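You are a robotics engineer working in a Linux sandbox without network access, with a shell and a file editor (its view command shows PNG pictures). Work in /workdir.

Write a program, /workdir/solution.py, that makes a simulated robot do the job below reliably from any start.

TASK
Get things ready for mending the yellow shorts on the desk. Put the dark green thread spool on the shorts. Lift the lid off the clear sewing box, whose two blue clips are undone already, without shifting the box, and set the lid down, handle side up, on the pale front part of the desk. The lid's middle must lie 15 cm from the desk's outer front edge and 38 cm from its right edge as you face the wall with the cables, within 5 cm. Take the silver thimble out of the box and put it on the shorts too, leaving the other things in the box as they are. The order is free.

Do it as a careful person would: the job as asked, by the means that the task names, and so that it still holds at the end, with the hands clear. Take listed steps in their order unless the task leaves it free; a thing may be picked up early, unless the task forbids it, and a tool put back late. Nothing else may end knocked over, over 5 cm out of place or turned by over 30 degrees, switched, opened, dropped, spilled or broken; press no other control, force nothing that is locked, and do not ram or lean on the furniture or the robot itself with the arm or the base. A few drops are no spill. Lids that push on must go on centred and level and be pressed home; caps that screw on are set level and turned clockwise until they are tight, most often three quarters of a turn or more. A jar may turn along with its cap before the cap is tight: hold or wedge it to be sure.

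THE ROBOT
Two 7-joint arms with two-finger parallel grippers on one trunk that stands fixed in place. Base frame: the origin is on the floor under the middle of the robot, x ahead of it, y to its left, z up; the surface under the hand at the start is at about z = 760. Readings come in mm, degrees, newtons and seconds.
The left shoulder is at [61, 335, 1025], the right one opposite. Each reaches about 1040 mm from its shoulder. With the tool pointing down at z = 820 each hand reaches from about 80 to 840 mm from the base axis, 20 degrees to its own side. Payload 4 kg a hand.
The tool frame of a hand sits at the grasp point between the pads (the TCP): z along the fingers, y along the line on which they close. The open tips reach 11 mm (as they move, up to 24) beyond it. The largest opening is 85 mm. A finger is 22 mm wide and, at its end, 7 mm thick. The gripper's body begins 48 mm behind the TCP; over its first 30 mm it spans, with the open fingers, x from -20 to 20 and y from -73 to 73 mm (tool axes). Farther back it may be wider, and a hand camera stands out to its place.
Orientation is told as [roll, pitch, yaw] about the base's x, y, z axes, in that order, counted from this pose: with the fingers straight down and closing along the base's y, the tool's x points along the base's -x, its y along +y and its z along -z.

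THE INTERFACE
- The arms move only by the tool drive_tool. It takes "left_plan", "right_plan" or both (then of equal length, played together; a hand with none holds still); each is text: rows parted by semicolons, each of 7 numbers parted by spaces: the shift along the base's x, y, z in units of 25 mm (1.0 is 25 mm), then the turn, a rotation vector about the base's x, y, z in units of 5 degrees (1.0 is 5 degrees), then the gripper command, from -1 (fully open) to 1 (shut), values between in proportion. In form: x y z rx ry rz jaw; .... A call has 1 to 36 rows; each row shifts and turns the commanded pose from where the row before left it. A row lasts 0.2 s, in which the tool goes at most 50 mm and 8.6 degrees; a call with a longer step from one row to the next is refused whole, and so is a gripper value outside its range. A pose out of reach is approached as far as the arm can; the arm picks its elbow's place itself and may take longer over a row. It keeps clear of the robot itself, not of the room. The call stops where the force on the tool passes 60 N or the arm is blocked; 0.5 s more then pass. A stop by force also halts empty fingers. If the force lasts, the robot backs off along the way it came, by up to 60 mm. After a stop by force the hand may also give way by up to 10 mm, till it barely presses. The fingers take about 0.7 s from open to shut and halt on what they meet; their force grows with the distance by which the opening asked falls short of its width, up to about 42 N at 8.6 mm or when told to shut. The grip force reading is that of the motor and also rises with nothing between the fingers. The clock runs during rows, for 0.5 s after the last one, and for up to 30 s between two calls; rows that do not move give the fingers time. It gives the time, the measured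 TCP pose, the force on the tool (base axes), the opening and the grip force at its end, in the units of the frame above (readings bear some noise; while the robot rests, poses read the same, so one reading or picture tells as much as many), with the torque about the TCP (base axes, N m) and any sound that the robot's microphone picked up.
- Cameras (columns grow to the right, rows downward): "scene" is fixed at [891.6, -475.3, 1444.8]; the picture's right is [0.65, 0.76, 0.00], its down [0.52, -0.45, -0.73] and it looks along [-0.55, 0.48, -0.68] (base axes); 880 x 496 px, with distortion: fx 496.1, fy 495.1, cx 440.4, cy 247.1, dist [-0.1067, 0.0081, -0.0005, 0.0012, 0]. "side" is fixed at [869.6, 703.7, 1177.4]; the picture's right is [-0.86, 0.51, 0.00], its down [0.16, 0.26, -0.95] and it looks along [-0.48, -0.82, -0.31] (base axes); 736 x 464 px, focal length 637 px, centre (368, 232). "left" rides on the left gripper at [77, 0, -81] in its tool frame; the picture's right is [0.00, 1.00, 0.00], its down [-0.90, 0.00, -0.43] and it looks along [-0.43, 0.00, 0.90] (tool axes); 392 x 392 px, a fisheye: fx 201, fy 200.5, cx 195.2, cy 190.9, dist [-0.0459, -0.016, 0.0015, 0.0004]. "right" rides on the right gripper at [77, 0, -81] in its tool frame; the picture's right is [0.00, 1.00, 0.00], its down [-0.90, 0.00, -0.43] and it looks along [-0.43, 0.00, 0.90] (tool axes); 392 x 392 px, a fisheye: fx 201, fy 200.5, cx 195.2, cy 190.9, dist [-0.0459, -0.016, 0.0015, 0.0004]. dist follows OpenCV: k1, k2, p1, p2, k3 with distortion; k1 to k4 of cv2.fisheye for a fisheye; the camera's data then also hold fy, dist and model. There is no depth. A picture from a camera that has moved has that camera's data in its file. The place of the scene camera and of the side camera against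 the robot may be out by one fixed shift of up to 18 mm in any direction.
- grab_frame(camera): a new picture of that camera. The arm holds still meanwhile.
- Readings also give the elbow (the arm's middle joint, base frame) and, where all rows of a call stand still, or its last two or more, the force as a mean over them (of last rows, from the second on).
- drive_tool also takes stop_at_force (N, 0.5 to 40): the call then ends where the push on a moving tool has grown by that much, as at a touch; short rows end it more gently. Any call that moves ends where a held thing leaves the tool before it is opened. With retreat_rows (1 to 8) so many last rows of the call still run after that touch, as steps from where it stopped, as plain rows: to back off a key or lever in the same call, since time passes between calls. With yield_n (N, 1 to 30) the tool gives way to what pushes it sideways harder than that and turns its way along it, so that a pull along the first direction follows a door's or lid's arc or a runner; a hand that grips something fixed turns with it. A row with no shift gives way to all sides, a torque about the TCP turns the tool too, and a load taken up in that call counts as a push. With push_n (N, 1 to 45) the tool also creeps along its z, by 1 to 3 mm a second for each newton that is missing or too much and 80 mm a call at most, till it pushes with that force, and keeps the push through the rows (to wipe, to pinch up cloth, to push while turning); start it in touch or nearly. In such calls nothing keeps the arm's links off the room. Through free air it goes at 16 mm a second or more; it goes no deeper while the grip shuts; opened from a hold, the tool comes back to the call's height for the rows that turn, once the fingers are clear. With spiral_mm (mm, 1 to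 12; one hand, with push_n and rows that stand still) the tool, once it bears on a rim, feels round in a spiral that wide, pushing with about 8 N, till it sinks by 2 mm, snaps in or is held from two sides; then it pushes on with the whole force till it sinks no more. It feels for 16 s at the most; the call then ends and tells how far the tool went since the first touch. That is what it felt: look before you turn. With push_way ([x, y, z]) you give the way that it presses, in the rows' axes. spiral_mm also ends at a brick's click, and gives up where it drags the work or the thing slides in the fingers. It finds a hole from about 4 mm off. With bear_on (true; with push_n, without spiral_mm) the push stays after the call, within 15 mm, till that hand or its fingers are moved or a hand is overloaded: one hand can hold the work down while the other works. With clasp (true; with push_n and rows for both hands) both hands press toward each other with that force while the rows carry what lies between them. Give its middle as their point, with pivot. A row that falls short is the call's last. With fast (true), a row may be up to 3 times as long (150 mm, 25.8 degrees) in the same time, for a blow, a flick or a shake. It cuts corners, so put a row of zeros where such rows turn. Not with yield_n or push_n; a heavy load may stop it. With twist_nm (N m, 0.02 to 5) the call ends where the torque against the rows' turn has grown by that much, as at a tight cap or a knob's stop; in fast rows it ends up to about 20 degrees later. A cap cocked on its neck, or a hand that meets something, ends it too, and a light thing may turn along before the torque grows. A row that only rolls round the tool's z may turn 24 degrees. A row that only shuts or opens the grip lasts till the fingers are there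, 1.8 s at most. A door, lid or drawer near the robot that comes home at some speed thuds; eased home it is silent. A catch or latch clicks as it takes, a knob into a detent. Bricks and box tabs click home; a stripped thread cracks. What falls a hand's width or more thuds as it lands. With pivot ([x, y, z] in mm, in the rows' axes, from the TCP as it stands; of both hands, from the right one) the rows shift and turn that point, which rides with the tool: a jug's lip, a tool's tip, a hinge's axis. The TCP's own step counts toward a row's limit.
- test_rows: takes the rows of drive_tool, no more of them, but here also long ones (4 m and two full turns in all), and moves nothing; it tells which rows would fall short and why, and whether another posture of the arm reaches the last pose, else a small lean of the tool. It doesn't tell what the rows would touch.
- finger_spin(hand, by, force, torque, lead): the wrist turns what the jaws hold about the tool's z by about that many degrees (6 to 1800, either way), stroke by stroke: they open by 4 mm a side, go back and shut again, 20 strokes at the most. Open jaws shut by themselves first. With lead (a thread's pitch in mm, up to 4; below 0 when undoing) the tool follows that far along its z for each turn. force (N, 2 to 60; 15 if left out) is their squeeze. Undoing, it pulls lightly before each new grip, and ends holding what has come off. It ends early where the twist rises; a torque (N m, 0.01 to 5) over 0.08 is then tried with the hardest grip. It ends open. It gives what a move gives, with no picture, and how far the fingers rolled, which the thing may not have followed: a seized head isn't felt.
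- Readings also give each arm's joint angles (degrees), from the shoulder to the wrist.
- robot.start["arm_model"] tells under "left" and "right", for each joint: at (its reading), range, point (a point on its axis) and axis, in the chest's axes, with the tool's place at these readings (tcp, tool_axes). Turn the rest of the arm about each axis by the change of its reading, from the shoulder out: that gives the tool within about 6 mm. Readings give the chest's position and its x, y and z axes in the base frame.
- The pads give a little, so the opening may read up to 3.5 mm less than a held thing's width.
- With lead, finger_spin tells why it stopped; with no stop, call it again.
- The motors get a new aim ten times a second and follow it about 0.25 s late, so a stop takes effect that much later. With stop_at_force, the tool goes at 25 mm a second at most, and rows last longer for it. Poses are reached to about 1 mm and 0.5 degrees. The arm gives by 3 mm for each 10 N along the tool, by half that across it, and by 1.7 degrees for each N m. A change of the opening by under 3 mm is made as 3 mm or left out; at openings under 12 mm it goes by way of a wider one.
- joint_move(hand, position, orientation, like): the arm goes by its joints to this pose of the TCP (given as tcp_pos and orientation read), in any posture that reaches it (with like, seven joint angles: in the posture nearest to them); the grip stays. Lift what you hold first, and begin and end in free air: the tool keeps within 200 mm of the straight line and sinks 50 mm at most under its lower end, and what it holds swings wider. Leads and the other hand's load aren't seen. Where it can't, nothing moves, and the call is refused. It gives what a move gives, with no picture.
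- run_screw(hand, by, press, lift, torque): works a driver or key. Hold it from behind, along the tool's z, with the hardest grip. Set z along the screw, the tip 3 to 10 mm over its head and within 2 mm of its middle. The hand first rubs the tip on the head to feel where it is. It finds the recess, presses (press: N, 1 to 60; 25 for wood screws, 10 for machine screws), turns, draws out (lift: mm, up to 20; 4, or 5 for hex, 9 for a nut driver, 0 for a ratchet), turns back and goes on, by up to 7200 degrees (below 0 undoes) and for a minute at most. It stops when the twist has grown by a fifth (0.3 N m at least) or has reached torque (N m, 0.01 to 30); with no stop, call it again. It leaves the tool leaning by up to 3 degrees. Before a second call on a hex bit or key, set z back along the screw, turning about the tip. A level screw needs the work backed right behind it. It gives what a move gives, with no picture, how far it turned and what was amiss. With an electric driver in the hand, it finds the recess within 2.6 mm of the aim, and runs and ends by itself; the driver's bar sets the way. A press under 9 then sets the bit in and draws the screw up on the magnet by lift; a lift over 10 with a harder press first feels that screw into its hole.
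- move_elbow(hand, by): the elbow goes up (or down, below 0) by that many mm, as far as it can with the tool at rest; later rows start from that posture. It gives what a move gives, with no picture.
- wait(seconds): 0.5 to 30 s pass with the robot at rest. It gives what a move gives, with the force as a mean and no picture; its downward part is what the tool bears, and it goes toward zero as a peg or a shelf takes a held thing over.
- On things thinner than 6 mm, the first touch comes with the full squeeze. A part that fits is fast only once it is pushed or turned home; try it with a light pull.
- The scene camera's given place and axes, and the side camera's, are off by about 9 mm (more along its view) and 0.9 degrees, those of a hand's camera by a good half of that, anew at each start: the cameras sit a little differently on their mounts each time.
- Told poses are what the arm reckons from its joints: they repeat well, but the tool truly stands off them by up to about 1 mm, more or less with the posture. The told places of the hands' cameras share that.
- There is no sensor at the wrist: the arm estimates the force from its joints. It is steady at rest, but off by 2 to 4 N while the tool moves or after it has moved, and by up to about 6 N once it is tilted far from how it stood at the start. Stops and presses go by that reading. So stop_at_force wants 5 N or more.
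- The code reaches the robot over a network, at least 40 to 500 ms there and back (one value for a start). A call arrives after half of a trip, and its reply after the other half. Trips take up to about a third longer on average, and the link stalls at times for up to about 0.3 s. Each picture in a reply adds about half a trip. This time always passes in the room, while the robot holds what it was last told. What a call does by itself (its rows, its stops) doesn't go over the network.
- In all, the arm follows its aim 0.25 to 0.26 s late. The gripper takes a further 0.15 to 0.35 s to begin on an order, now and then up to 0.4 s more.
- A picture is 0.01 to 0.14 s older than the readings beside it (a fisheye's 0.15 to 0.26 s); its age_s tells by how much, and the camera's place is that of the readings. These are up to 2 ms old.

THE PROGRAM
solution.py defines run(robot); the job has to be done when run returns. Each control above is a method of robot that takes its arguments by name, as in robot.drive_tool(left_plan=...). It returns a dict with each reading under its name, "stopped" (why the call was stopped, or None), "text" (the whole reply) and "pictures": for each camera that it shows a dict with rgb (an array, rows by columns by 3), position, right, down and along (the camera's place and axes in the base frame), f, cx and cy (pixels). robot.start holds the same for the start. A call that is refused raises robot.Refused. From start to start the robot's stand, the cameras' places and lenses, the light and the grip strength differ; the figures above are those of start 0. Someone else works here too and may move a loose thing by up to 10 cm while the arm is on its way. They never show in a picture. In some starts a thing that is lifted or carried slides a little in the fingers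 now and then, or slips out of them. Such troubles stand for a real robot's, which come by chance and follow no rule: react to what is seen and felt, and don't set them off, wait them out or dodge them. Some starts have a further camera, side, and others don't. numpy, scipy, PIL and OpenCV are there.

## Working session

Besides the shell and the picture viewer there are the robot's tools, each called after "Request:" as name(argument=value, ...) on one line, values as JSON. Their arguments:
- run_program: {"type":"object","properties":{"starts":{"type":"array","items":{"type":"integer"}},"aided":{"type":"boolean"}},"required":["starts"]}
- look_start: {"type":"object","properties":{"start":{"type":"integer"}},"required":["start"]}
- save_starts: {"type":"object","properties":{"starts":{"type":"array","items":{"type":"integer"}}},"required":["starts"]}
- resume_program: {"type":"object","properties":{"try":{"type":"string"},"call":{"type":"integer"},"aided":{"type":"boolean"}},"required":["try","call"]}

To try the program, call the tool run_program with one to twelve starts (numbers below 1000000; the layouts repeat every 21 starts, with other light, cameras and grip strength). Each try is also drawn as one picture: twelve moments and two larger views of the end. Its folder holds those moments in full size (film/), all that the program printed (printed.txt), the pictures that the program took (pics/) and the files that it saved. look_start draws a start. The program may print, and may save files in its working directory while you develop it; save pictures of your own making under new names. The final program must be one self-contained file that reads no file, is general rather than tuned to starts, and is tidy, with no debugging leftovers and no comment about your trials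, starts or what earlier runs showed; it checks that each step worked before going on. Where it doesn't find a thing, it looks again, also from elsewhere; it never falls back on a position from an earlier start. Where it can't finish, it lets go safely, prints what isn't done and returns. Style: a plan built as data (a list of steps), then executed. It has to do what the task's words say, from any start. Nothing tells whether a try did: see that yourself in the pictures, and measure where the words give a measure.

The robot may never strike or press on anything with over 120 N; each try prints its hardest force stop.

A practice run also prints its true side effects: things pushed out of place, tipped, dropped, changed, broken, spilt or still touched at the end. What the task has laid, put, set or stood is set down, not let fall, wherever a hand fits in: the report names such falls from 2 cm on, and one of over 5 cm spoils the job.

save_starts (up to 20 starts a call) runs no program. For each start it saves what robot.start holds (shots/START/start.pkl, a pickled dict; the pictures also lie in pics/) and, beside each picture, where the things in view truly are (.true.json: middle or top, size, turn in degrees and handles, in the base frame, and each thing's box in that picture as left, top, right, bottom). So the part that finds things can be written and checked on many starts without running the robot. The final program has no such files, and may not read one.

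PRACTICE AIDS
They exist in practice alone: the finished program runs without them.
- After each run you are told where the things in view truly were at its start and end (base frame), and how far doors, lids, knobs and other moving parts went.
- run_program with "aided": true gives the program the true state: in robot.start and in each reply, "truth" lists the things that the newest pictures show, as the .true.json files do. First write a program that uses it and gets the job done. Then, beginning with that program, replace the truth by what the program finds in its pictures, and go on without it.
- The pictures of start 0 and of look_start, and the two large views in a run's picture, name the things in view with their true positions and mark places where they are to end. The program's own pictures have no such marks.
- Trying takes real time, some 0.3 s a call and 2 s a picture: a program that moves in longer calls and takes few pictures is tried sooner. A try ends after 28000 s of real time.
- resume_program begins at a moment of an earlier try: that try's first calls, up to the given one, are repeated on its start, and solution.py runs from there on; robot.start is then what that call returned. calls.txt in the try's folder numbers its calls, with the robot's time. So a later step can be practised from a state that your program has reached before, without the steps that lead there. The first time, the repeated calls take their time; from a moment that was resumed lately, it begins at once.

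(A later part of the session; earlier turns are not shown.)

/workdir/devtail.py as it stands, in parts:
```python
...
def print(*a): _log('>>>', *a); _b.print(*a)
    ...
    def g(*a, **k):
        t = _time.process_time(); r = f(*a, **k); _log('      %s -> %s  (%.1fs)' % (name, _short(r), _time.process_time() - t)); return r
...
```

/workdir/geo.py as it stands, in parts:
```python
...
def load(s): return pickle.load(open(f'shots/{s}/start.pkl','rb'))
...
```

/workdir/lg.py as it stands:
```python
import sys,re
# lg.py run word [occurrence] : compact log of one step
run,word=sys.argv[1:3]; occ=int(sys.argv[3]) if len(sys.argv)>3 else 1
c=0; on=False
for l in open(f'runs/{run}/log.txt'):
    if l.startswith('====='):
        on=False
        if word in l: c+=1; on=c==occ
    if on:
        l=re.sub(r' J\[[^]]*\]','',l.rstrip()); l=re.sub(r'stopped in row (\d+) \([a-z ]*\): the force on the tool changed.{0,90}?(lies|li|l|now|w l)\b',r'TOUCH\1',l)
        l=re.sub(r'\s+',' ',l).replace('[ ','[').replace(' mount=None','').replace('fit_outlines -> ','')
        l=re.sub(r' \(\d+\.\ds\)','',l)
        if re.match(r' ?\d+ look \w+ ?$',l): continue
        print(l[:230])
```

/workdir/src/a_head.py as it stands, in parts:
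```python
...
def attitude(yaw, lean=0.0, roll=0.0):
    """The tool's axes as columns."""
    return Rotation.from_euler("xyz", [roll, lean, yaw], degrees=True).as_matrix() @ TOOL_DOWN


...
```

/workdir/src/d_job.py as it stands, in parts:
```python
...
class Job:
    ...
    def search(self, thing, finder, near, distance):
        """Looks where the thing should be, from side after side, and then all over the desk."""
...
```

Request:
run_program(starts=[26,27,28,29,30,31], aided=true)

```text
start 26: the program ran to its end; ended at 586 s after 268 calls; force stops 0; side effects: thimble was dropped, not set down; thimble was let fall 10 cm into its place; picture: runs/013_start26/film.png
truly, at the start (base frame, mm): thread spool middle [753.0, -68.0, 772.0], turned -16.0 degrees; pair of shorts middle [617.0, 104.0, 766.0], its own corners [[539.0, 237.0, 761.0], [525.0, 241.0, 761.0], [555.0, -121.0, 762.0], [505.0, 3.0, 762.0]], 56% lying open; sewing box lid middle [370.0, 200.0, 847.0], turned 0.0 degrees; desk top top [647.0, 124.0, 760.0], turned -90.0 degrees; thimble middle [418.0, 130.0, 775.0], turned 0.0 degrees; sewing box handle middle [370.0, 228.0, 853.0], turned to -0.0 degrees (shut 0.0, open 180.0); sewing box front latch middle [370.0, 343.0, 823.0], turned to 100.0 degrees (shut 0.0, open 100.0); thread spool middle [427.0, 266.0, 773.0], turned 0.0 degrees; thread spool middle [399.0, 266.0, 773.0], turned 0.0 degrees; sewing box middle [370.0, 200.0, 802.0], turned 0.0 degrees; thread spool middle [371.0, 266.0, 773.0], turned 0.0 degrees; thread spool middle [343.0, 266.0, 773.0], turned 0.0 degrees; marking chalk middle [409.0, 194.0, 767.0], turned 20.0 degrees; thread spool middle [315.0, 266.0, 773.0], turned 0.0 degrees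; needle case lid middle [345.0, 145.0, 778.0], turned 0.0 degrees; sewing box rear latch middle [370.0, 57.0, 823.0], turned to 100.0 degrees (shut 0.0, open 100.0)
truly, at the end (base frame, mm): thread spool middle [606.0, 52.0, 776.0], turned 160.0 degrees; pair of shorts middle [617.0, 104.0, 765.0], its own corners [[539.0, 237.0, 761.0], [525.0, 241.0, 761.0], [555.0, -121.0, 762.0], [505.0, 3.0, 762.0]], 56% lying open; sewing box lid middle [345.0, -120.0, 770.0], turned -2.0 degrees; desk top top [647.0, 124.0, 760.0], turned -90.0 degrees; thimble middle [459.0, 94.0, 771.0], turned -99.0 degrees; sewing box front latch middle [371.0, 342.0, 823.0], turned to 100.0 degrees (shut 0.0, open 100.0); thread spool middle [428.0, 265.0, 774.0], turned -1.0 degrees; thread spool middle [400.0, 265.0, 774.0], turned -1.0 degrees; power bank middle [611.0, -365.0, 772.0], turned -101.0 degrees; thread spool middle [372.0, 265.0, 774.0], turned -1.0 degrees; thread spool middle [344.0, 265.0, 774.0], turned -1.0 degrees; wrist strap middle [526.0, -280.0, 762.0]; thread spool middle [316.0, 265.0, 774.0], turned 0.0 degrees; charging cable plug middle [575.0, -298.0, 763.0], turned -54.0 degrees; sewing box middle [370.0, 199.0, 802.0], turned -1.0 degrees; handwritten list middle [644.0, 627.0, 760.0], its own corners [[517.0, 642.0, 760.0], [588.0, 512.0, 760.0], [772.0, 613.0, 760.0], [701.0, 742.0, 760.0]], 100% lying open
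truly, parts that move: sewing box handle turns from 0 (shut) to 180 (open) degrees: -0 at the start, -0 to 3.8 on the way, -0 at the end; sewing box front latch turns from 0 (shut) to 100 (open) degrees: 100 at the start, 100 to 100 on the way, 100 at the end; sewing box rear latch turns from 0 (shut) to 100 (open) degrees: 100 at the start, 100 to 100 on the way, 100 at the end
While seeing to it that the green spool lies on the shorts: the spool has slipped out of the fingers.
While seeing to it that the lid lies at its place on the desk: the lid has slipped out of the fingers.
While seeing to it that the thimble is on the shorts: the thimble has slipped out of the fingers.
While seeing to it that the thimble is on the shorts: no hand can get there.
While seeing to it that the thimble is on the shorts: no hand can get there.
While seeing to it that the thimble is on the shorts: no hand can get there.
While seeing to it that the thimble is on the shorts: no hand can get there.
While seeing to it that the thimble is on the shorts: no hand can get there.
While seeing to it that the thimble is on the shorts: no hand can get there.
While seeing to it that the thimble is on the shorts: no hand can get there.
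While seeing to it that the thimble is on the shorts: no hand can get there.
While seeing to it that the thimble is on the shorts: no hand can get there.
Done: the hands are clear.
Done: the hands' cameras are calibrated.
Done: the desk's edges are measured.
Done: the green spool lies on the shorts.
Done: the lid lies at its place on the desk.
NOT done: the thimble is on the shorts.

start 27: the program ran to its end; ended at 419 s after 197 calls; force stops 0; side effects: none; picture: runs/013_start27/film.png
truly, at the start (base frame, mm): thread spool middle [803.0, -118.0, 772.0], turned -16.0 degrees; pair of shorts middle [667.0, 54.0, 766.0], its own corners [[589.0, 187.0, 761.0], [575.0, 191.0, 761.0], [605.0, -171.0, 762.0], [555.0, -48.0, 762.0]], 56% lying open; sewing box lid middle [420.0, 150.0, 847.0], turned 0.0 degrees; desk top top [698.0, 74.0, 760.0], turned -90.0 degrees; thimble middle [468.0, 80.0, 775.0], turned 0.0 degrees; sewing box handle middle [420.0, 178.0, 853.0], turned to -0.0 degrees (shut 0.0, open 180.0); sewing box front latch middle [420.0, 293.0, 823.0], turned to 100.0 degrees (shut 0.0, open 100.0); sewing box middle [420.0, 150.0, 802.0], turned 0.0 degrees; sewing box rear latch middle [420.0, 7.0, 823.0], turned to 100.0 degrees (shut 0.0, open 100.0); thread spool middle [394.0, 216.0, 773.0], turned 0.0 degrees; thread spool middle [422.0, 216.0, 773.0], turned 0.0 degrees; thread spool middle [366.0, 216.0, 773.0], turned 0.0 degrees; thread spool middle [450.0, 216.0, 773.0], turned 0.0 degrees; thread spool middle [478.0, 216.0, 773.0], turned 0.0 degrees; needle case lid middle [395.0, 95.0, 778.0], turned 0.0 degrees; marking chalk middle [459.0, 144.0, 767.0], turned 20.0 degrees
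truly, at the end (base frame, mm): thread spool middle [644.0, 55.0, 775.0], turned -15.0 degrees; pair of shorts middle [667.0, 54.0, 765.0], its own corners [[589.0, 187.0, 761.0], [576.0, 192.0, 761.0], [605.0, -171.0, 762.0], [555.0, -48.0, 762.0]], 56% lying open; sewing box lid middle [397.0, -170.0, 770.0], turned -1.0 degrees; desk top top [698.0, 74.0, 760.0], turned -90.0 degrees; thimble middle [641.0, 132.0, 776.0], turned 180.0 degrees; sewing box front latch middle [420.0, 293.0, 823.0], turned to 100.0 degrees (shut 0.0, open 100.0); wrist strap middle [576.0, -330.0, 762.0]; power bank middle [661.0, -415.0, 772.0], turned -101.0 degrees; charging cable plug middle [625.0, -348.0, 763.0], turned -54.0 degrees; thread spool middle [422.0, 216.0, 774.0], turned 0.0 degrees; thread spool middle [450.0, 216.0, 774.0], turned 0.0 degrees; thread spool middle [394.0, 216.0, 774.0], turned 0.0 degrees; thread spool middle [478.0, 216.0, 774.0], turned 0.0 degrees; thread spool middle [366.0, 216.0, 774.0], turned 0.0 degrees; handwritten list middle [695.0, 577.0, 760.0], its own corners [[567.0, 591.0, 760.0], [638.0, 462.0, 760.0], [822.0, 562.0, 760.0], [751.0, 692.0, 760.0]], 100% lying open; sewing box middle [420.0, 150.0, 802.0], turned 0.0 degrees
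truly, parts that move: sewing box handle turns from 0 (shut) to 180 (open) degrees: -0 at the start, -0 to 1.8 on the way, -0 at the end; sewing box front latch turns from 0 (shut) to 100 (open) degrees: 100 at the start, 100 to 100 on the way, 100 at the end; sewing box rear latch turns from 0 (shut) to 100 (open) degrees: 100 at the start, 100 to 100 on the way, 100 at the end
While seeing to it that the green spool lies on the shorts: the spool has slipped out of the fingers.
While seeing to it that the lid lies at its place on the desk: the lid has slipped out of the fingers.
While seeing to it that the thimble is on the shorts: the thimble has slipped out of the fingers.
While seeing to it that the thimble is on the shorts: the thimble is no longer where it was.
Done: the hands are clear.
Done: the hands' cameras are calibrated.
Done: the desk's edges are measured.
Done: the green spool lies on the shorts.
Done: the lid lies at its place on the desk.
Done: the thimble is on the shorts.

start 28: the program ran to its end; ended at 367 s after 183 calls; force stops 0; side effects: none; picture: runs/013_start28/film.png
truly, at the start (base frame, mm): thread spool middle [753.0, -118.0, 772.0], turned -16.0 degrees; pair of shorts middle [617.0, 54.0, 766.0], its own corners [[539.0, 187.0, 761.0], [525.0, 191.0, 761.0], [555.0, -171.0, 762.0], [505.0, -47.0, 762.0]], 56% lying open; sewing box lid middle [370.0, 150.0, 847.0], turned 0.0 degrees; desk top top [647.0, 74.0, 760.0], turned -90.0 degrees; thimble middle [418.0, 80.0, 775.0], turned 0.0 degrees; sewing box handle middle [370.0, 178.0, 853.0], turned to -0.0 degrees (shut 0.0, open 180.0); sewing box rear latch middle [370.0, 7.0, 823.0], turned to 100.0 degrees (shut 0.0, open 100.0); sewing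 thread middle [535.0, -168.0, 760.0]; sewing box middle [370.0, 150.0, 802.0], turned 0.0 degrees; sewing box front latch middle [370.0, 293.0, 823.0], turned to 100.0 degrees (shut 0.0, open 100.0); marking chalk middle [409.0, 144.0, 767.0], turned 20.0 degrees; thread spool middle [427.0, 216.0, 773.0], turned 0.0 degrees; needle case lid middle [345.0, 95.0, 778.0], turned 0.0 degrees; thread spool middle [399.0, 216.0, 773.0], turned 0.0 degrees; thread spool middle [371.0, 216.0, 773.0], turned 0.0 degrees; wrist strap middle [526.0, -330.0, 762.0]
truly, at the end (base frame, mm): thread spool middle [610.0, 21.0, 776.0], turned 173.0 degrees; pair of shorts middle [617.0, 54.0, 765.0], its own corners [[539.0, 187.0, 761.0], [525.0, 191.0, 761.0], [555.0, -171.0, 762.0], [505.0, -47.0, 762.0]], 56% lying open; sewing box lid middle [335.0, -171.0, 770.0], turned -1.0 degrees; desk top top [647.0, 74.0, 760.0], turned -90.0 degrees; thimble middle [619.0, 104.0, 777.0], turned 33.0 degrees; sewing box front latch middle [370.0, 293.0, 823.0], turned to 100.0 degrees (shut 0.0, open 100.0); wrist strap middle [526.0, -330.0, 762.0]; power bank middle [611.0, -415.0, 772.0], turned -101.0 degrees; charging cable plug middle [575.0, -348.0, 763.0], turned -54.0 degrees; thread spool middle [427.0, 216.0, 774.0], turned 0.0 degrees; thread spool middle [399.0, 216.0, 774.0], turned 0.0 degrees; handwritten list middle [644.0, 577.0, 760.0], its own corners [[517.0, 592.0, 760.0], [588.0, 462.0, 760.0], [772.0, 563.0, 760.0], [701.0, 692.0, 760.0]], 100% lying open; thread spool middle [371.0, 216.0, 774.0], turned 0.0 degrees; thread spool middle [343.0, 216.0, 774.0], turned 0.0 degrees; thread spool middle [315.0, 216.0, 774.0], turned 0.0 degrees; charging cable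 middle [715.0, -409.0, 773.0]
truly, parts that move: sewing box handle turns from 0 (shut) to 180 (open) degrees: -0 at the start, -0 to 0.9 on the way, -0 at the end; sewing box rear latch turns from 0 (shut) to 100 (open) degrees: 100 at the start, 100 to 100 on the way, 100 at the end; sewing box front latch turns from 0 (shut) to 100 (open) degrees: 100 at the start, 100 to 100 on the way, 100 at the end; adapter switch slides from 0 (shut) to 2 (open) mm: -0 at the start, -0 to -0 on the way, -0 at the end
While seeing to it that the green spool lies on the shorts: the spool has slipped out of the fingers.
While seeing to it that the lid lies at its place on the desk: the lid has slipped out of the fingers.
While seeing to it that the thimble is on the shorts: the thimble has slipped out of the fingers.
Done: the hands are clear.
Done: the hands' cameras are calibrated.
Done: the desk's edges are measured.
Done: the green spool lies on the shorts.
Done: the lid lies at its place on the desk.
Done: the thimble is on the shorts.

start 29: the program ran to its end; ended at 755 s after 369 calls; force stops 0; side effects: needle was pushed out of place; picture: runs/013_start29/film.png
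truly, at the start (base frame, mm): thread spool middle [903.0, -68.0, 772.0], turned -16.0 degrees; pair of shorts middle [767.0, 104.0, 766.0], its own corners [[689.0, 237.0, 761.0], [675.0, 241.0, 761.0], [705.0, -121.0, 762.0], [655.0, 2.0, 762.0]], 56% lying open; sewing box lid middle [520.0, 200.0, 847.0], turned 0.0 degrees; desk top top [798.0, 124.0, 760.0], turned -90.0 degrees; thimble middle [568.0, 130.0, 775.0], turned 0.0 degrees; sewing box handle middle [520.0, 228.0, 853.0], turned to -0.0 degrees (shut 0.0, open 180.0); sewing box front latch middle [520.0, 343.0, 823.0], turned to 100.0 degrees (shut 0.0, open 100.0); sewing box rear latch middle [520.0, 57.0, 823.0], turned to 100.0 degrees (shut 0.0, open 100.0); sewing box middle [520.0, 200.0, 802.0], turned 0.0 degrees; thread spool middle [466.0, 266.0, 773.0], turned 0.0 degrees; needle case lid middle [495.0, 145.0, 778.0], turned 0.0 degrees; thread spool middle [494.0, 266.0, 773.0], turned 0.0 degrees; needle case middle [495.0, 145.0, 770.0], turned 0.0 degrees; thread spool middle [522.0, 266.0, 773.0], turned 0.0 degrees; thread spool middle [550.0, 266.0, 773.0], turned 0.0 degrees; marking chalk middle [559.0, 194.0, 767.0], turned 20.0 degrees
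truly, at the end (base frame, mm): thread spool middle [754.0, 52.0, 776.0], turned 157.0 degrees; pair of shorts middle [767.0, 104.0, 765.0], its own corners [[689.0, 237.0, 761.0], [675.0, 241.0, 761.0], [705.0, -121.0, 762.0], [655.0, 2.0, 762.0]], 56% lying open; sewing box lid middle [498.0, -117.0, 770.0], turned -1.0 degrees; desk top top [798.0, 124.0, 760.0], turned -90.0 degrees; thimble middle [636.0, 64.0, 772.0], turned -1.0 degrees; sewing box front latch middle [520.0, 344.0, 823.0], turned to 100.0 degrees (shut 0.0, open 100.0); thread spool middle [466.0, 267.0, 774.0], turned 0.0 degrees; thread spool middle [494.0, 267.0, 774.0], turned 0.0 degrees; thread spool middle [522.0, 267.0, 774.0], turned 0.0 degrees; thread spool middle [550.0, 267.0, 774.0], turned 0.0 degrees; thread spool middle [578.0, 267.0, 774.0], turned 0.0 degrees; sewing box middle [520.0, 201.0, 802.0], turned 0.0 degrees; marking chalk middle [559.0, 195.0, 767.0], turned 20.0 degrees; wrist strap middle [676.0, -280.0, 762.0]; needle case lid middle [495.0, 146.0, 778.0], turned 0.0 degrees
truly, parts that move: sewing box handle turns from 0 (shut) to 180 (open) degrees: -0 at the start, -0 to 2.3 on the way, -0 at the end; sewing box front latch turns from 0 (shut) to 100 (open) degrees: 100 at the start, 100 to 100 on the way, 100 at the end; sewing box rear latch turns from 0 (shut) to 100 (open) degrees: 100 at the start, 100 to 100 on the way, 100 at the end; adapter switch slides from 0 (shut) to 2 (open) mm: -0 at the start, -0 to -0 on the way, -0 at the end
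While seeing to it that the green spool lies on the shorts: the spool has slipped out of the fingers.
While seeing to it that the lid lies at its place on the desk: the lid has slipped out of the fingers.
While seeing to it that the lid lies at its place on the desk: the lid has slipped out of the fingers.
While seeing to it that the lid lies at its place on the desk: the right hand did not get where it was sent.
While seeing to it that the thimble is on the shorts: the thimble has slipped out of the fingers.
While seeing to it that the thimble is on the shorts: no hand can get there.
While seeing to it that the thimble is on the shorts: no hand can get there.
While seeing to it that the thimble is on the shorts: no hand can get there.
While seeing to it that the thimble is on the shorts: no hand can get there.
While seeing to it that the thimble is on the shorts: no hand can get there.
While seeing to it that the thimble is on the shorts: no hand can get there.
While seeing to it that the thimble is on the shorts: no hand can get there.
While seeing to it that the thimble is on the shorts: no hand can get there.
While seeing to it that the thimble is on the shorts: no hand can get there.
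Done: the hands are clear.
Done: the hands' cameras are calibrated.
Done: the desk's edges are measured.
Done: the green spool lies on the shorts.
Done: the lid lies at its place on the desk.
NOT done: the thimble is on the shorts.

start 30: the program ran to its end; ended at 1682 s after 672 calls; force stops 0; side effects: thimble was dropped, not set down; thimble was let fall 10 cm into its place; picture: runs/013_start30/film.png
truly, at the start (base frame, mm): thread spool middle [903.0, -118.0, 772.0], turned -16.0 degrees; pair of shorts middle [767.0, 54.0, 766.0], its own corners [[689.0, 187.0, 761.0], [675.0, 191.0, 761.0], [705.0, -171.0, 762.0], [655.0, -48.0, 762.0]], 56% lying open; sewing box lid middle [520.0, 150.0, 847.0], turned 0.0 degrees; desk top top [798.0, 74.0, 760.0], turned -90.0 degrees; thimble middle [568.0, 80.0, 775.0], turned 0.0 degrees; sewing box handle middle [520.0, 178.0, 853.0], turned to -0.0 degrees (shut 0.0, open 180.0); sewing box front latch middle [520.0, 293.0, 823.0], turned to 100.0 degrees (shut 0.0, open 100.0); sewing box middle [520.0, 150.0, 802.0], turned 0.0 degrees; sewing box rear latch middle [520.0, 7.0, 823.0], turned to 100.0 degrees (shut 0.0, open 100.0); thread spool middle [466.0, 216.0, 773.0], turned 0.0 degrees; thread spool middle [494.0, 216.0, 773.0], turned 0.0 degrees; needle case lid middle [495.0, 95.0, 778.0], turned 0.0 degrees; thread spool middle [522.0, 216.0, 773.0], turned 0.0 degrees; needle case middle [495.0, 95.0, 770.0], turned 0.0 degrees; thread spool middle [550.0, 216.0, 773.0], turned 0.0 degrees; marking chalk middle [559.0, 144.0, 767.0], turned 20.0 degrees
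truly, at the end (base frame, mm): thread spool middle [758.0, 10.0, 776.0], turned 175.0 degrees; pair of shorts middle [768.0, 54.0, 765.0], its own corners [[689.0, 187.0, 761.0], [675.0, 191.0, 761.0], [706.0, -171.0, 762.0], [655.0, -48.0, 762.0]], 56% lying open; sewing box lid middle [495.0, -168.0, 770.0], turned 0.0 degrees; desk top top [798.0, 74.0, 760.0], turned -90.0 degrees; thimble middle [614.0, 204.0, 768.0], turned 160.0 degrees; sewing box front latch middle [520.0, 293.0, 823.0], turned to 100.0 degrees (shut 0.0, open 100.0); thread spool middle [466.0, 216.0, 774.0], turned 0.0 degrees; thread spool middle [494.0, 216.0, 773.0], turned 0.0 degrees; thread spool middle [522.0, 216.0, 773.0], turned 0.0 degrees; thread spool middle [550.0, 216.0, 773.0], turned 0.0 degrees; thread spool middle [578.0, 216.0, 773.0], turned 0.0 degrees; wrist strap middle [676.0, -330.0, 762.0]; sewing box middle [520.0, 150.0, 802.0], turned 0.0 degrees
truly, parts that move: sewing box handle turns from 0 (shut) to 180 (open) degrees: -0 at the start, -0 to 0.1 on the way, -0 at the end; sewing box front latch turns from 0 (shut) to 100 (open) degrees: 100 at the start, 100 to 100 on the way, 100 at the end; sewing box rear latch turns from 0 (shut) to 100 (open) degrees: 100 at the start, 100 to 100 on the way, 100 at the end
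While seeing to it that the green spool lies on the shorts: the spool has slipped out of the fingers.
While seeing to it that the lid lies at its place on the desk: the lid has slipped out of the fingers.
While seeing to it that the lid lies at its place on the desk: the right hand did not get where it was sent.
While seeing to it that the lid lies at its place on the desk: the right hand did not get where it was sent.
While seeing to it that the thimble is on the shorts: the thimble has slipped out of the fingers.
While seeing to it that the thimble is on the shorts: the thimble cannot be found.
While seeing to it that the thimble is on the shorts: the thimble cannot be found.
While seeing to it that the thimble is on the shorts: the thimble cannot be found.
While seeing to it that the thimble is on the shorts: the thimble cannot be found.
While seeing to it that the thimble is on the shorts: the thimble cannot be found.
While seeing to it that the thimble is on the shorts: the thimble cannot be found.
While seeing to it that the thimble is on the shorts: the thimble cannot be found.
While seeing to it that the thimble is on the shorts: the thimble cannot be found.
While seeing to it that the thimble is on the shorts: the thimble cannot be found.
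While seeing to it that the thimble is on the shorts: the thimble cannot be found.
While seeing to it that the thimble is on the shorts: the thimble cannot be found.
Done: the hands are clear.
Done: the hands' cameras are calibrated.
Done: the desk's edges are measured.
Done: the green spool lies on the shorts.
Done: the lid lies at its place on the desk.
NOT done: the thimble is on the shorts.

start 31: the program ran to its end; ended at 682 s after 297 calls; force stops 0; side effects: thimble was dropped, not set down; thimble was let fall 10 cm into its place; picture: runs/013_start31/film.png
truly, at the start (base frame, mm): thread spool middle [853.0, -18.0, 772.0], turned -16.0 degrees; pair of shorts middle [717.0, 154.0, 766.0], its own corners [[639.0, 287.0, 761.0], [625.0, 291.0, 761.0], [655.0, -71.0, 762.0], [605.0, 52.0, 762.0]], 56% lying open; sewing box lid middle [470.0, 250.0, 847.0], turned 0.0 degrees; desk top top [748.0, 174.0, 760.0], turned -90.0 degrees; thimble middle [518.0, 180.0, 775.0], turned 0.0 degrees; sewing box handle middle [470.0, 278.0, 853.0], turned to -0.0 degrees (shut 0.0, open 180.0); sewing box front latch middle [470.0, 393.0, 823.0], turned to 100.0 degrees (shut 0.0, open 100.0); sewing box rear latch middle [470.0, 107.0, 823.0], turned to 100.0 degrees (shut 0.0, open 100.0); sewing box middle [470.0, 250.0, 802.0], turned 0.0 degrees; thread spool middle [444.0, 316.0, 773.0], turned 0.0 degrees; thread spool middle [416.0, 316.0, 773.0], turned 0.0 degrees; thread spool middle [472.0, 316.0, 773.0], turned 0.0 degrees; thread spool middle [500.0, 316.0, 773.0], turned 0.0 degrees; thread spool middle [528.0, 316.0, 773.0], turned 0.0 degrees; needle case lid middle [445.0, 195.0, 778.0], turned 0.0 degrees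; marking chalk middle [509.0, 244.0, 767.0], turned 20.0 degrees
truly, at the end (base frame, mm): thread spool middle [706.0, 104.0, 776.0], turned 157.0 degrees; pair of shorts middle [718.0, 154.0, 765.0], its own corners [[639.0, 287.0, 761.0], [625.0, 291.0, 761.0], [655.0, -71.0, 762.0], [605.0, 52.0, 762.0]], 56% lying open; sewing box lid middle [446.0, -68.0, 770.0], turned -1.0 degrees; desk top top [748.0, 174.0, 760.0], turned -90.0 degrees; thimble middle [565.0, 283.0, 768.0], turned 136.0 degrees; sewing box front latch middle [470.0, 393.0, 823.0], turned to 100.0 degrees (shut 0.0, open 100.0); thread spool middle [444.0, 316.0, 773.0], turned 0.0 degrees; thread spool middle [416.0, 316.0, 773.0], turned 0.0 degrees; thread spool middle [472.0, 316.0, 773.0], turned 0.0 degrees; thread spool middle [500.0, 316.0, 773.0], turned 0.0 degrees; thread spool middle [528.0, 316.0, 773.0], turned 0.0 degrees; sewing box middle [470.0, 250.0, 802.0], turned 0.0 degrees; marking chalk middle [509.0, 244.0, 767.0], turned 20.0 degrees; needle case lid middle [445.0, 195.0, 778.0], turned 0.0 degrees; needle case middle [445.0, 195.0, 770.0], turned 0.0 degrees; wrist strap middle [626.0, -230.0, 762.0]
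truly, parts that move: sewing box handle turns from 0 (shut) to 180 (open) degrees: -0 at the start, -0 to 0.2 on the way, -0 at the end; sewing box front latch turns from 0 (shut) to 100 (open) degrees: 100 at the start, 100 to 100 on the way, 100 at the end; sewing box rear latch turns from 0 (shut) to 100 (open) degrees: 100 at the start, 100 to 100 on the way, 100 at the end; adapter switch slides from 0 (shut) to 2 (open) mm: -0 at the start, -0 to -0 on the way, -0 at the end
While seeing to it that the green spool lies on the shorts: the spool has slipped out of the fingers.
While seeing to it that the lid lies at its place on the desk: the lid has slipped out of the fingers.
While seeing to it that the thimble is on the shorts: the thimble has slipped out of the fingers.
While seeing to it that the thimble is on the shorts: the thimble cannot be found.
While seeing to it that the thimble is on the shorts: no hand can get there.
While seeing to it that the thimble is on the shorts: no hand can get there.
While seeing to it that the thimble is on the shorts: no hand can get there.
While seeing to it that the thimble is on the shorts: no hand can get there.
While seeing to it that the thimble is on the shorts: no hand can get there.
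While seeing to it that the thimble is on the shorts: no hand can get there.
While seeing to it that the thimble is on the shorts: no hand can get there.
While seeing to it that the thimble is on the shorts: no hand can get there.
Done: the hands are clear.
Done: the hands' cameras are calibrated.
Done: the desk's edges are measured.
Done: the green spool lies on the shorts.
Done: the lid lies at its place on the desk.
NOT done: the thimble is on the shorts.
```

```bash
cd /workdir; wc -l src/*.py solution.py; for s in 26 29 30 31; do echo == $s; python3 lg.py 013_start$s 'thimble' | grep -A400 'FAULT' | grep -E 'FAULT|thimble \[|find_thimble|>>>' | head -14 | cut -c1-170; done
```

```text
   144 src/a_head.py
   339 src/b_see.py
   204 src/c_hand.py
   418 src/d_job.py
  1192 solution.py
  2297 total
== 26
FAULT: dropping the thimble
132 drive r t288 [592.9 149.7 896.3] [179 34 6] w25.6 g0 F[-3.1 1.4 1. ] heard:thud thimble [459, 94, 771] y-99 t0
>>> While seeing to it that the thimble is on the shorts: the thimble has slipped out of the fingers.
 find_thimble -> (0.5241598458420291, ([549.9, 170.1]))
 find_thimble -> (0.39568004922451805, ([430. , 242.6]))
 find_thimble -> (0.3795132976750055, ([599.6, 234.2]))
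 find_thimble -> (0.3894537449289912, ([601.6, 29.6]))
 find_thimble -> (0.4191583208358326, ([579.6, 239.8]))
 find_thimble -> (0.586828480503258, ([461.4, 95.2]))
>>> While seeing to it that the thimble is on the shorts: no hand can get there.
 find_thimble -> (0.6538269042256748, ([461.2, 94.5]))
>>> While seeing to it that the thimble is on the shorts: no hand can get there.
 find_thimble -> (0.6147481519919611, ([460.9, 94.9]))
>>> While seeing to it that the thimble is on the shorts: no hand can get there.
== 29
FAULT: dropping the thimble
157 drive l t318 [704.6 152.1 896.2] [164 35 6] w25.6 g0 F[1.1 -0.3 0.9] heard:thud thimble [640, 65, 772] y43 t5
158 drive l t319 [704. 152.4 896.9] [164 35 6] w7.2 g0 F[0.5 -0.4 0.9] thimble [641, 65, 772] y42 t4
>>> While seeing to it that the thimble is on the shorts: the thimble has slipped out of the fingers.
 find_thimble -> (0.5755891309663298, ([642.6, 69.8]))
172 drive l t346 [642.5 69.4 791.1] [174 0 0] w17.6 g21 F[1.1 -0.6 -0.2] thimble [642, 71, 772] y38 t4
>>> While seeing to it that the thimble is on the shorts: no hand can get there.
173 drive l t350 [642.2 69.2 924.6] [174 0 0] w17.6 g20 F[-0.1 0.4 -0.9] thimble [642, 70, 905] y38 t4
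175 drive l t353 [643.2 69.8 836.1] [174 0 0] w17.6 g21 F[0.3 -0.4 0.6] thimble [643, 71, 817] y38 t4
176 drive! l t358 [642.6 69.8 791.5] [174 0 0] w17.6 g20 F[-0.1 0.9 0.6] thimble [642, 71, 772] y38 t4
177 drive l t359 [642.6 69.8 791.7] [174 0 0] w30.4 g0 F[-0.3 0.8 0. ] thimble [643, 71, 772] y38 t5
 find_thimble -> (0.5980248351552784, ([641.3, 68.1]))
192 drive l t388 [641.2 68.3 790. ] [179 0 0] w17.2 g21 F[1. -0.9 -0.6] thimble [643, 69, 772] y37 t4
>>> While seeing to it that the thimble is on the shorts: no hand can get there.
== 30
FAULT: dropping the thimble
150 drive l t324 [743.1 100.8 896.2] [151 40 0] w25.6 g0 F[0.9 1.2 2.1] heard:thud thimble [614, 204, 768] y160 t94
>>> While seeing to it that the thimble is on the shorts: the thimble has slipped out of the fingers.
 find_thimble -> (0.4855517843680981, ([762.5, 33.2]))
 find_thimble -> (0.33986340773390417, ([589.3, 57.3]))
 find_thimble -> (0.4661641999723152, ([765.3, 32.1]))
 find_thimble -> (0.4062391764678237, ([757.6, -17.4]))
 find_thimble -> (0.4112151935060886, ([849.1, 214.3]))
 find_thimble -> (0.5174501455887998, ([695.2, 115. ]))
 find_thimble -> (0.26828423417062075, ([859.6, 4.3]))
>>> While seeing to it that the thimble is on the shorts: the thimble cannot be found.
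 find_thimble -> (0.4734655872445056, ([698.9, 116.7]))
 find_thimble -> (0.33090465854052376, ([550.1, 131. ]))
 find_thimble -> (0.4381751224347753, ([764.3, 33.7]))
== 31
FAULT: dropping the thimble
127 drive l t283 [694.1 197.2 896.3] [158 25 6] w25.5 g0 F[-2.5 -0.6 -0.1] heard:thud thimble [565, 283, 768] y136 t94
>>> While seeing to it that the thimble is on the shorts: the thimble has slipped out of the fingers.
 find_thimble -> (0.5141906500269525, ([718.3, 126.1]))
 find_thimble -> (0.3371241584979632, ([444.1, 292.4]))
 find_thimble -> (0.5430485577713504, ([720.2, 124.7]))
 find_thimble -> (0.5343592648518367, ([697.8, 77.9]))
 find_thimble -> (0.4655158741482286, ([800.2, 316.7]))
 find_thimble -> (0.5212483204672358, ([568.5, 281.1]))
 find_thimble -> (0.4208994731052743, ([809.2, 105.2]))
>>> While seeing to it that the thimble is on the shorts: the thimble cannot be found.
 find_thimble -> (0.546618815676751, ([718.1, 125.9]))
 find_thimble -> (0.32105471074275993, ([538.8, 155.9]))
 find_thimble -> (0.5191818867323748, ([720.8, 123.7]))
```

```bash
cd /workdir && python3 lg.py 013_start29 'the lid' | grep -A400 FAULT | grep -vE 'find_handle' | cut -c1-215 | head -75
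```

```text
FAULT: dropping the lid
 83 drive l t163 [499.1 -34.6 932.6] [180 0 0] w16.8 g0 F[0.3 0.3 -0.1] lid [502, -14, 811] y0 t22; handle [502, 10, 827] now-0.0
 84 drive l t164 [499. -34.5 932.6] [180 0 0] w0.0 g21 F[0.7 -0.3 0.2]
>>> While seeing to it that the lid lies at its place on the desk: the lid has slipped out of the fingers.
 85 drive l t166 [499.6 -77.5 943.9] [137 0 0] w85.2 g0 F[0.3 -1.2 -0.7]
 87 drive l t171 [505.4 9.2 923. ] [57 0 0] w85.2 g0 F[0.2 0.3 0.5]
 89 drive l t175 [483.6 5. 924.7] [142 0 0] w85.2 g0 F[1.4 0.2 1.1]
 91 drive l t179 [483.9 -18.5 924.3] [-133 0 0] w85.2 g0 F[1.2 0.8 0.2]
 Fit([[498.6, -16.0, 813.5, -1.3, 0.0, 28.4]] matched=[[100, 100, 100]])
 Fit([[499.8, -25.3, 776.0, -14.6, 0.0, 0.0]] matched=[[0, 6, 70]])
 93 drive l t183 [429.9 470.4 1080.4] [-160 0 0] w85.2 g0 F[0.7 0.7 -0.1]
 94 joint l t184 [430.2 470. 1080.4] [-160 0 0] w85.2 g0 F[1.4 -1. -0.2]
 95 drive r t189 [498.7 10.2 905.6] [179 0 -29] w22.4 g0 F[-1.4 0.2 0.9]
 Fit([[499.5, -13.7, 813.5, -1.3, 0.0, 28.4]] matched=[[56]])
 97 drive r t191 [500.5 13.8 865.3] [179 0 -29] w22.4 g0 F[-1.3 1.2 1.7]
 98 drive! r t194 [500.3 12.1 851.2] [179 0 -28] w22.4 g1 F[-1.6 -0.7 1. ] TOUCH12 lid [502, -15, 811] y0 t21; handle [502, 9, 827] now-0.0
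 99 drive! r t196 [501. 12.8 851. ] [179 0 -28] w22.4 g0 F[-0.7 0.1 1.7] TOUCH7 l lid [502, -14, 811] y0 t21; thimble [568, 131, 775] y0 t0; handle [503, 10, 827] now-0.0; box [520, 201, 802] y0 t0
100 drive r t197 [501.2 12.6 851.8] [179 0 -28] w22.4 g0 F[-0.7 -0.3 0.8]
101 drive r t198 [501.3 12.7 852. ] [179 0 -28] w8.1 g27 F[-0.6 -0.2 1. ] lid [501, -14, 811] y-2 t21; handle [502, 10, 827] now0.0
102 drive r t200 [501.5 12.7 872.2] [179 0 -29] w8.1 g27 F[-1.6 0. -1. ] lid [501, -14, 831] y-2 t21; handle [502, 10, 847] now0.1
103 drive r t203 [501.5 12.4 932.9] [179 0 -29] w8.1 g27 F[-2.1 -0.8 0.6] lid [502, -14, 892] y-2 t21; handle [502, 10, 908] now0.3
104 drive r t205 [495.6 -75.3 932.2] [180 0 0] w8.1 g27 F[-1.1 -0.7 -0.6] lid [496, -118, 909] y-1 t10; handle [497, -89, 911] now2.3
105 drive r t208 [496.3 -75.2 843.1] [-180 0 0] w8.1 g27 F[-0.5 0.5 0. ] lid [497, -118, 819] y-1 t9; handle [497, -89, 822] now2.2
106 drive! r t212 [497.2 -75. 803.6] [180 0 0] w0.0 g17 F[-0.6 -0.6 0.1] TOUCH18 lid [497, -117, 770] y-1 t0; handle [498, -89, 776] now-0.0
>>> While seeing to it that the lid lies at its place on the desk: the lid has slipped out of the fingers.
107 drive r t213 [496.7 -75.4 810.6] [180 0 0] w0.0 g22 F[0.8 -0.5 -2.6] stopped in row 2 (right hand): the held thing left the tool; the commanded pose is now the measured one
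>>> While seeing to it that the lid lies at its place on the desk: the right hand did not get where it was sent.
108 drive r t215 [496.6 -75.6 905.3] [180 0 0] w0.0 g22 F[-1.3 -1.2 -1.4]
109 drive r t217 [497.6 -115.7 943.3] [-153 0 0] w84.8 g0 F[-0.3 -1.3 -1. ]
111 drive r t222 [486.6 -102.5 904.6] [122 0 0] w84.8 g0 F[-1.9 0. 0.9]
113 drive r t225 [480.9 -123.9 904.6] [-153 0 0] w84.8 g0 F[-0.8 -0.1 0.4]
115 drive r t229 [502.8 -133. 904.2] [-68 0 0] w84.8 g0 F[-0.6 -0.1 -1. ]
 Fit([[495.9, -117.1, 774.0, -1.6, 0.3, 2.7]] matched=[[100, 100, 100]])
 Fit([[495.9, -117.2, 776.0, -1.7, 0.0, 0.0]] matched=[[100, 100, 100]])
117 drive r t234 [496.8 -74.9 905.4] [178 0 0] w22.8 g0 F[-0.9 -0.5 -0.3]
118 drive r t236 [496.7 -76.4 846.5] [179 0 0] w22.8 g0 F[-0.3 -0.2 0.1]
 Fit([[495.3, -117.2, 776.0, -1.7, 0.0, 0.0]] matched=[[63]])
120 drive r t238 [496.7 -75.1 810.4] [178 0 0] w22.8 g0 F[-0.3 0.4 1. ]
121 drive! r t241 [496.7 -75.3 796.1] [178 0 0] w22.8 g0 F[-0.7 0.2 1.2] TOUCH12
122 drive! r t242 [496.6 -75.3 796. ] [178 0 0] w22.8 g0 F[-0.9 0.3 0.7] TOUCH6 l
123 drive r t244 [496.5 -75.4 796.8] [178 0 0] w22.8 g0 F[-1.6 0.2 -0.2]
124 drive r t245 [496.5 -75.4 796.8] [178 0 0] w8.1 g27 F[-1.6 0.1 -0.2] lid [496, -118, 770] y-2 t0; handle [497, -89, 776] now0.0
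125 drive r t247 [496.9 -75.2 817.3] [178 0 0] w8.1 g27 F[-1.2 -1.4 -2.8] lid [496, -117, 790] y-2 t0; handle [497, -89, 796] now0.0
126 drive r t250 [496.8 -75. 932.9] [178 0 0] w8.1 g27 F[-1. -0.6 -2.6] lid [496, -117, 906] y-3 t0; handle [498, -89, 912] now0.0
127 drive r t251 [496.3 -75.8 932.5] [180 0 0] w8.1 g27 F[-1.4 1.2 -1.9] lid [497, -118, 906] y-1 t0; handle [498, -90, 912] now0.0
128 drive r t254 [496.2 -75. 842.6] [180 0 0] w8.1 g27 F[-0.8 -0.2 0.8] lid [497, -118, 816] y-1 t0; handle [497, -89, 822] now0.0
129 drive! r t258 [496.8 -75. 797. ] [-180 0 0] w8.1 g27 F[-0.4 0.6 1.2] lid [498, -117, 770] y-1 t0; handle [498, -89, 776] now-0.0
130 drive r t259 [496.6 -75. 796.1] [-180 0 0] w20.8 g0 F[-0.9 0. 0.1]
131 drive r t261 [496.5 -75. 830.7] [-180 0 0] w20.8 g0 F[-0.8 -0.9 -2. ]
132 drive r t263 [496.3 -75.2 905. ] [-180 0 0] w20.8 g0 F[-0.8 -0.9 -0.4]
133 drive r t265 [496.1 -115.4 943.1] [-153 0 0] w84.8 g0 F[-1.9 1.1 -1.4]
135 drive r t270 [489.4 -104.5 904.7] [122 0 0] w84.8 g0 F[-0.2 -0.7 0.4]
137 drive r t274 [483.2 -127.1 904.7] [-154 0 0] w84.8 g0 F[-1.3 0. -0.8]
139 drive r t278 [503.2 -134.9 904.7] [-69 0 0] w84.8 g0 F[-0.5 -1.4 0.1]
 Fit([[496.6, -118.0, 774.1, -0.9, 1.0, 5.0]] matched=[[100, 100, 100]])
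 Fit([[496.5, -117.9, 776.0, -1.4, 0.0, 0.0]] matched=[[100, 100, 100]])
```

```bash
cd /workdir && cat > slides.py <<'EOF'
import re,glob,sys,numpy as np
from dev import attitude
# how far a held thing moved in the hand during each carry (tool axes), from the aided logs
for f in sorted(glob.glob('runs/*/log.txt')):
    run=f.split('/')[1]
    if run<(sys.argv[1] if len(sys.argv)>1 else '009'): continue
    pos={}; cur=None; out=[]
    for l in open(f):
        for n,x in re.findall(r'(spool|lid|thimble) \[([^\]]*)\]',l): pos[n]=np.array(eval(x),float)
        m=re.match(r'\s*\d+ drive!? \w t\d+ \[([^\]]*)\] \[([^\]]*)\] w([\d.]+) g(\d+)',l)
        if 'FAULT:' in l: cur=None; continue
        if not m: continue
        p=np.array(m[1].split(),float); a=np.array(m[2].split(),float); w,g=float(m[3]),int(m[4])
        n='spool' if 54<w<62 else 'lid' if 6<w<10 else 'thimble' if 12<w<24 else None
        if g>10 and n and n in pos:
            o=attitude(*a).T@(pos[n]-p)
            if np.linalg.norm(o)>80: continue
            if cur is None: cur=[n,o,0,g]; out.append(cur)
            cur[2]=max(cur[2],np.linalg.norm(o-cur[1]))
        else: cur=None
    print(run,' '.join('%s:%.0f(g%d)'%(c[0][:3],c[2],c[3]) for c in out))
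EOF
python3 slides.py | paste - - | column -t -s$'\t'; python3 - <<'EOF'
import json,glob
seen=set()
for f in glob.glob('/workdir/shots/0/pics/*.true.json')+glob.glob('/workdir/shots/21/pics/*.true.json')+glob.glob('/workdir/shots/7/pics/*.true.json')+glob.glob('/workdir/shots/28/pics/*.true.json'):
    for t in json.load(open(f))['things']:
        if 'needle' in t['name'] or t['name']=='sewing thread':
            s=(t['name'],str(t.get('centre')),str(t.get('size')))
            if s not in seen: seen.add(s); print(s)
EOF
python3 - <<'EOF'
import pickle
L=pickle.load(open('/workdir/runs/013_start29/log.pkl','rb')); last=None
for e in L:
    for t in e[3] or []:
        if t['name']=='needle' and t['centre']!=last: print(e[0],t); last=t['centre']
EOF
```

```text
('needle case lid', '[345.0, 95.0, 778.0]', '[76.0, 76.0, 3.0]')
('sewing thread', '[535.0, -168.0, 760.0]', 'None')
('needle case', '[345.0, 95.0, 770.0]', '[74.0, 73.0, 12.0]')bash: column: command not found
```

```bash
cd /workdir && python3 slides.py | paste - - ; cat > t_bias.py <<'EOF'
import re,glob,numpy as np
R=[]
for f in sorted(glob.glob('runs/01[123]*/log.txt')):
    for l in open(f):
        m=re.search(r'Fit\(\[\[([^\]]*)\]\] mount=None matched=\[\[(\d+), (\d+), (\d+)\]\]',l)
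        if m:
            p=np.array(eval(m[1]))
            if p[5]!=0 and abs(p[5])<12 and abs(p[4])<6 and min(abs(p[2]-853),abs(p[2]-776))<6: R.append([p[2]-(853 if p[2]>810 else 776),p[3],p[4],p[5]])
R=np.array(R); print(len(R),R.mean(0).round(2),R.std(0).round(2))
EOF
python3 t_bias.py
```

```text
009_start1 spo:1(g26) lid:6(g26) thi:1(g19)	009_start3 spo:1(g36) lid:1(g36) thi:1(g25)
010_start10 spo:2(g24)	010_start11 spo:1(g35)
010_start12 spo:1(g27)	010_start13 spo:1(g34)
010_start14 spo:3(g35)	010_start15 spo:1(g25)
010_start16 spo:1(g32)	010_start17 spo:1(g31)
010_start18 spo:1(g44)	010_start19 spo:1(g40)
010_start20 spo:1(g24)	010_start21 spo:3(g35)
011_start22 spo:1(g34) lid:1(g34) thi:1(g24)	011_start23 spo:5(g24) lid:6(g24) thi:1(g18)
011_start24 spo:1(g40) lid:4(g40) thi:2(g31)	011_start25 spo:1(g34) lid:1(g35) thi:1(g26)
012_start1001 spo:2(g42) lid:14(g42) thi:1(g32)	012_start20002 spo:1(g37) lid:1(g38) thi:1(g28)
012_start300003 spo:1(g40) lid:1(g40) thi:1(g31)	012_start4004 spo:1(g31) lid:1(g31) thi:1(g27)
012_start50005 spo:3(g23) lid:4(g24) thi:1(g17)	012_start600006 spo:2(g41) lid:1(g41) thi:5(g32)
012_start7007 spo:1(g21) lid:1(g22) thi:1(g18)	012_start80008 spo:1(g23) lid:1(g23) thi:1(g18)
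013_start26 spo:0(g32) spo:1(g32) lid:1(g31) lid:4(g32) thi:1(g24)	013_start27 spo:1(g38) spo:1(g39) lid:0(g39) lid:4(g39) thi:1(g26) thi:1(g38)
013_start28 spo:1(g30) spo:1(g30) lid:0(g30) lid:1(g30) thi:0(g22) thi:1(g23)	013_start29 spo:0(g27) spo:1(g27) lid:1(g27) lid:1(g27) lid:1(g27) thi:0(g18) thi:1(g21) thi:1(g21) thi:1(g23) thi:1(g22) thi:1(g21) thi:1(g23) thi:1(g23) thi:1(g20) thi:1(g26)
013_start30 spo:1(g27) spo:1(g27) lid:1(g28) lid:3(g27) thi:0(g19)	013_start31 spo:0(g44) spo:1(g44) lid:0(g44) lid:1(g44) thi:0(g31)
58 [-1.99 -1.39 -0.2   5.71] [1.26 0.95 0.74 1.33]
```

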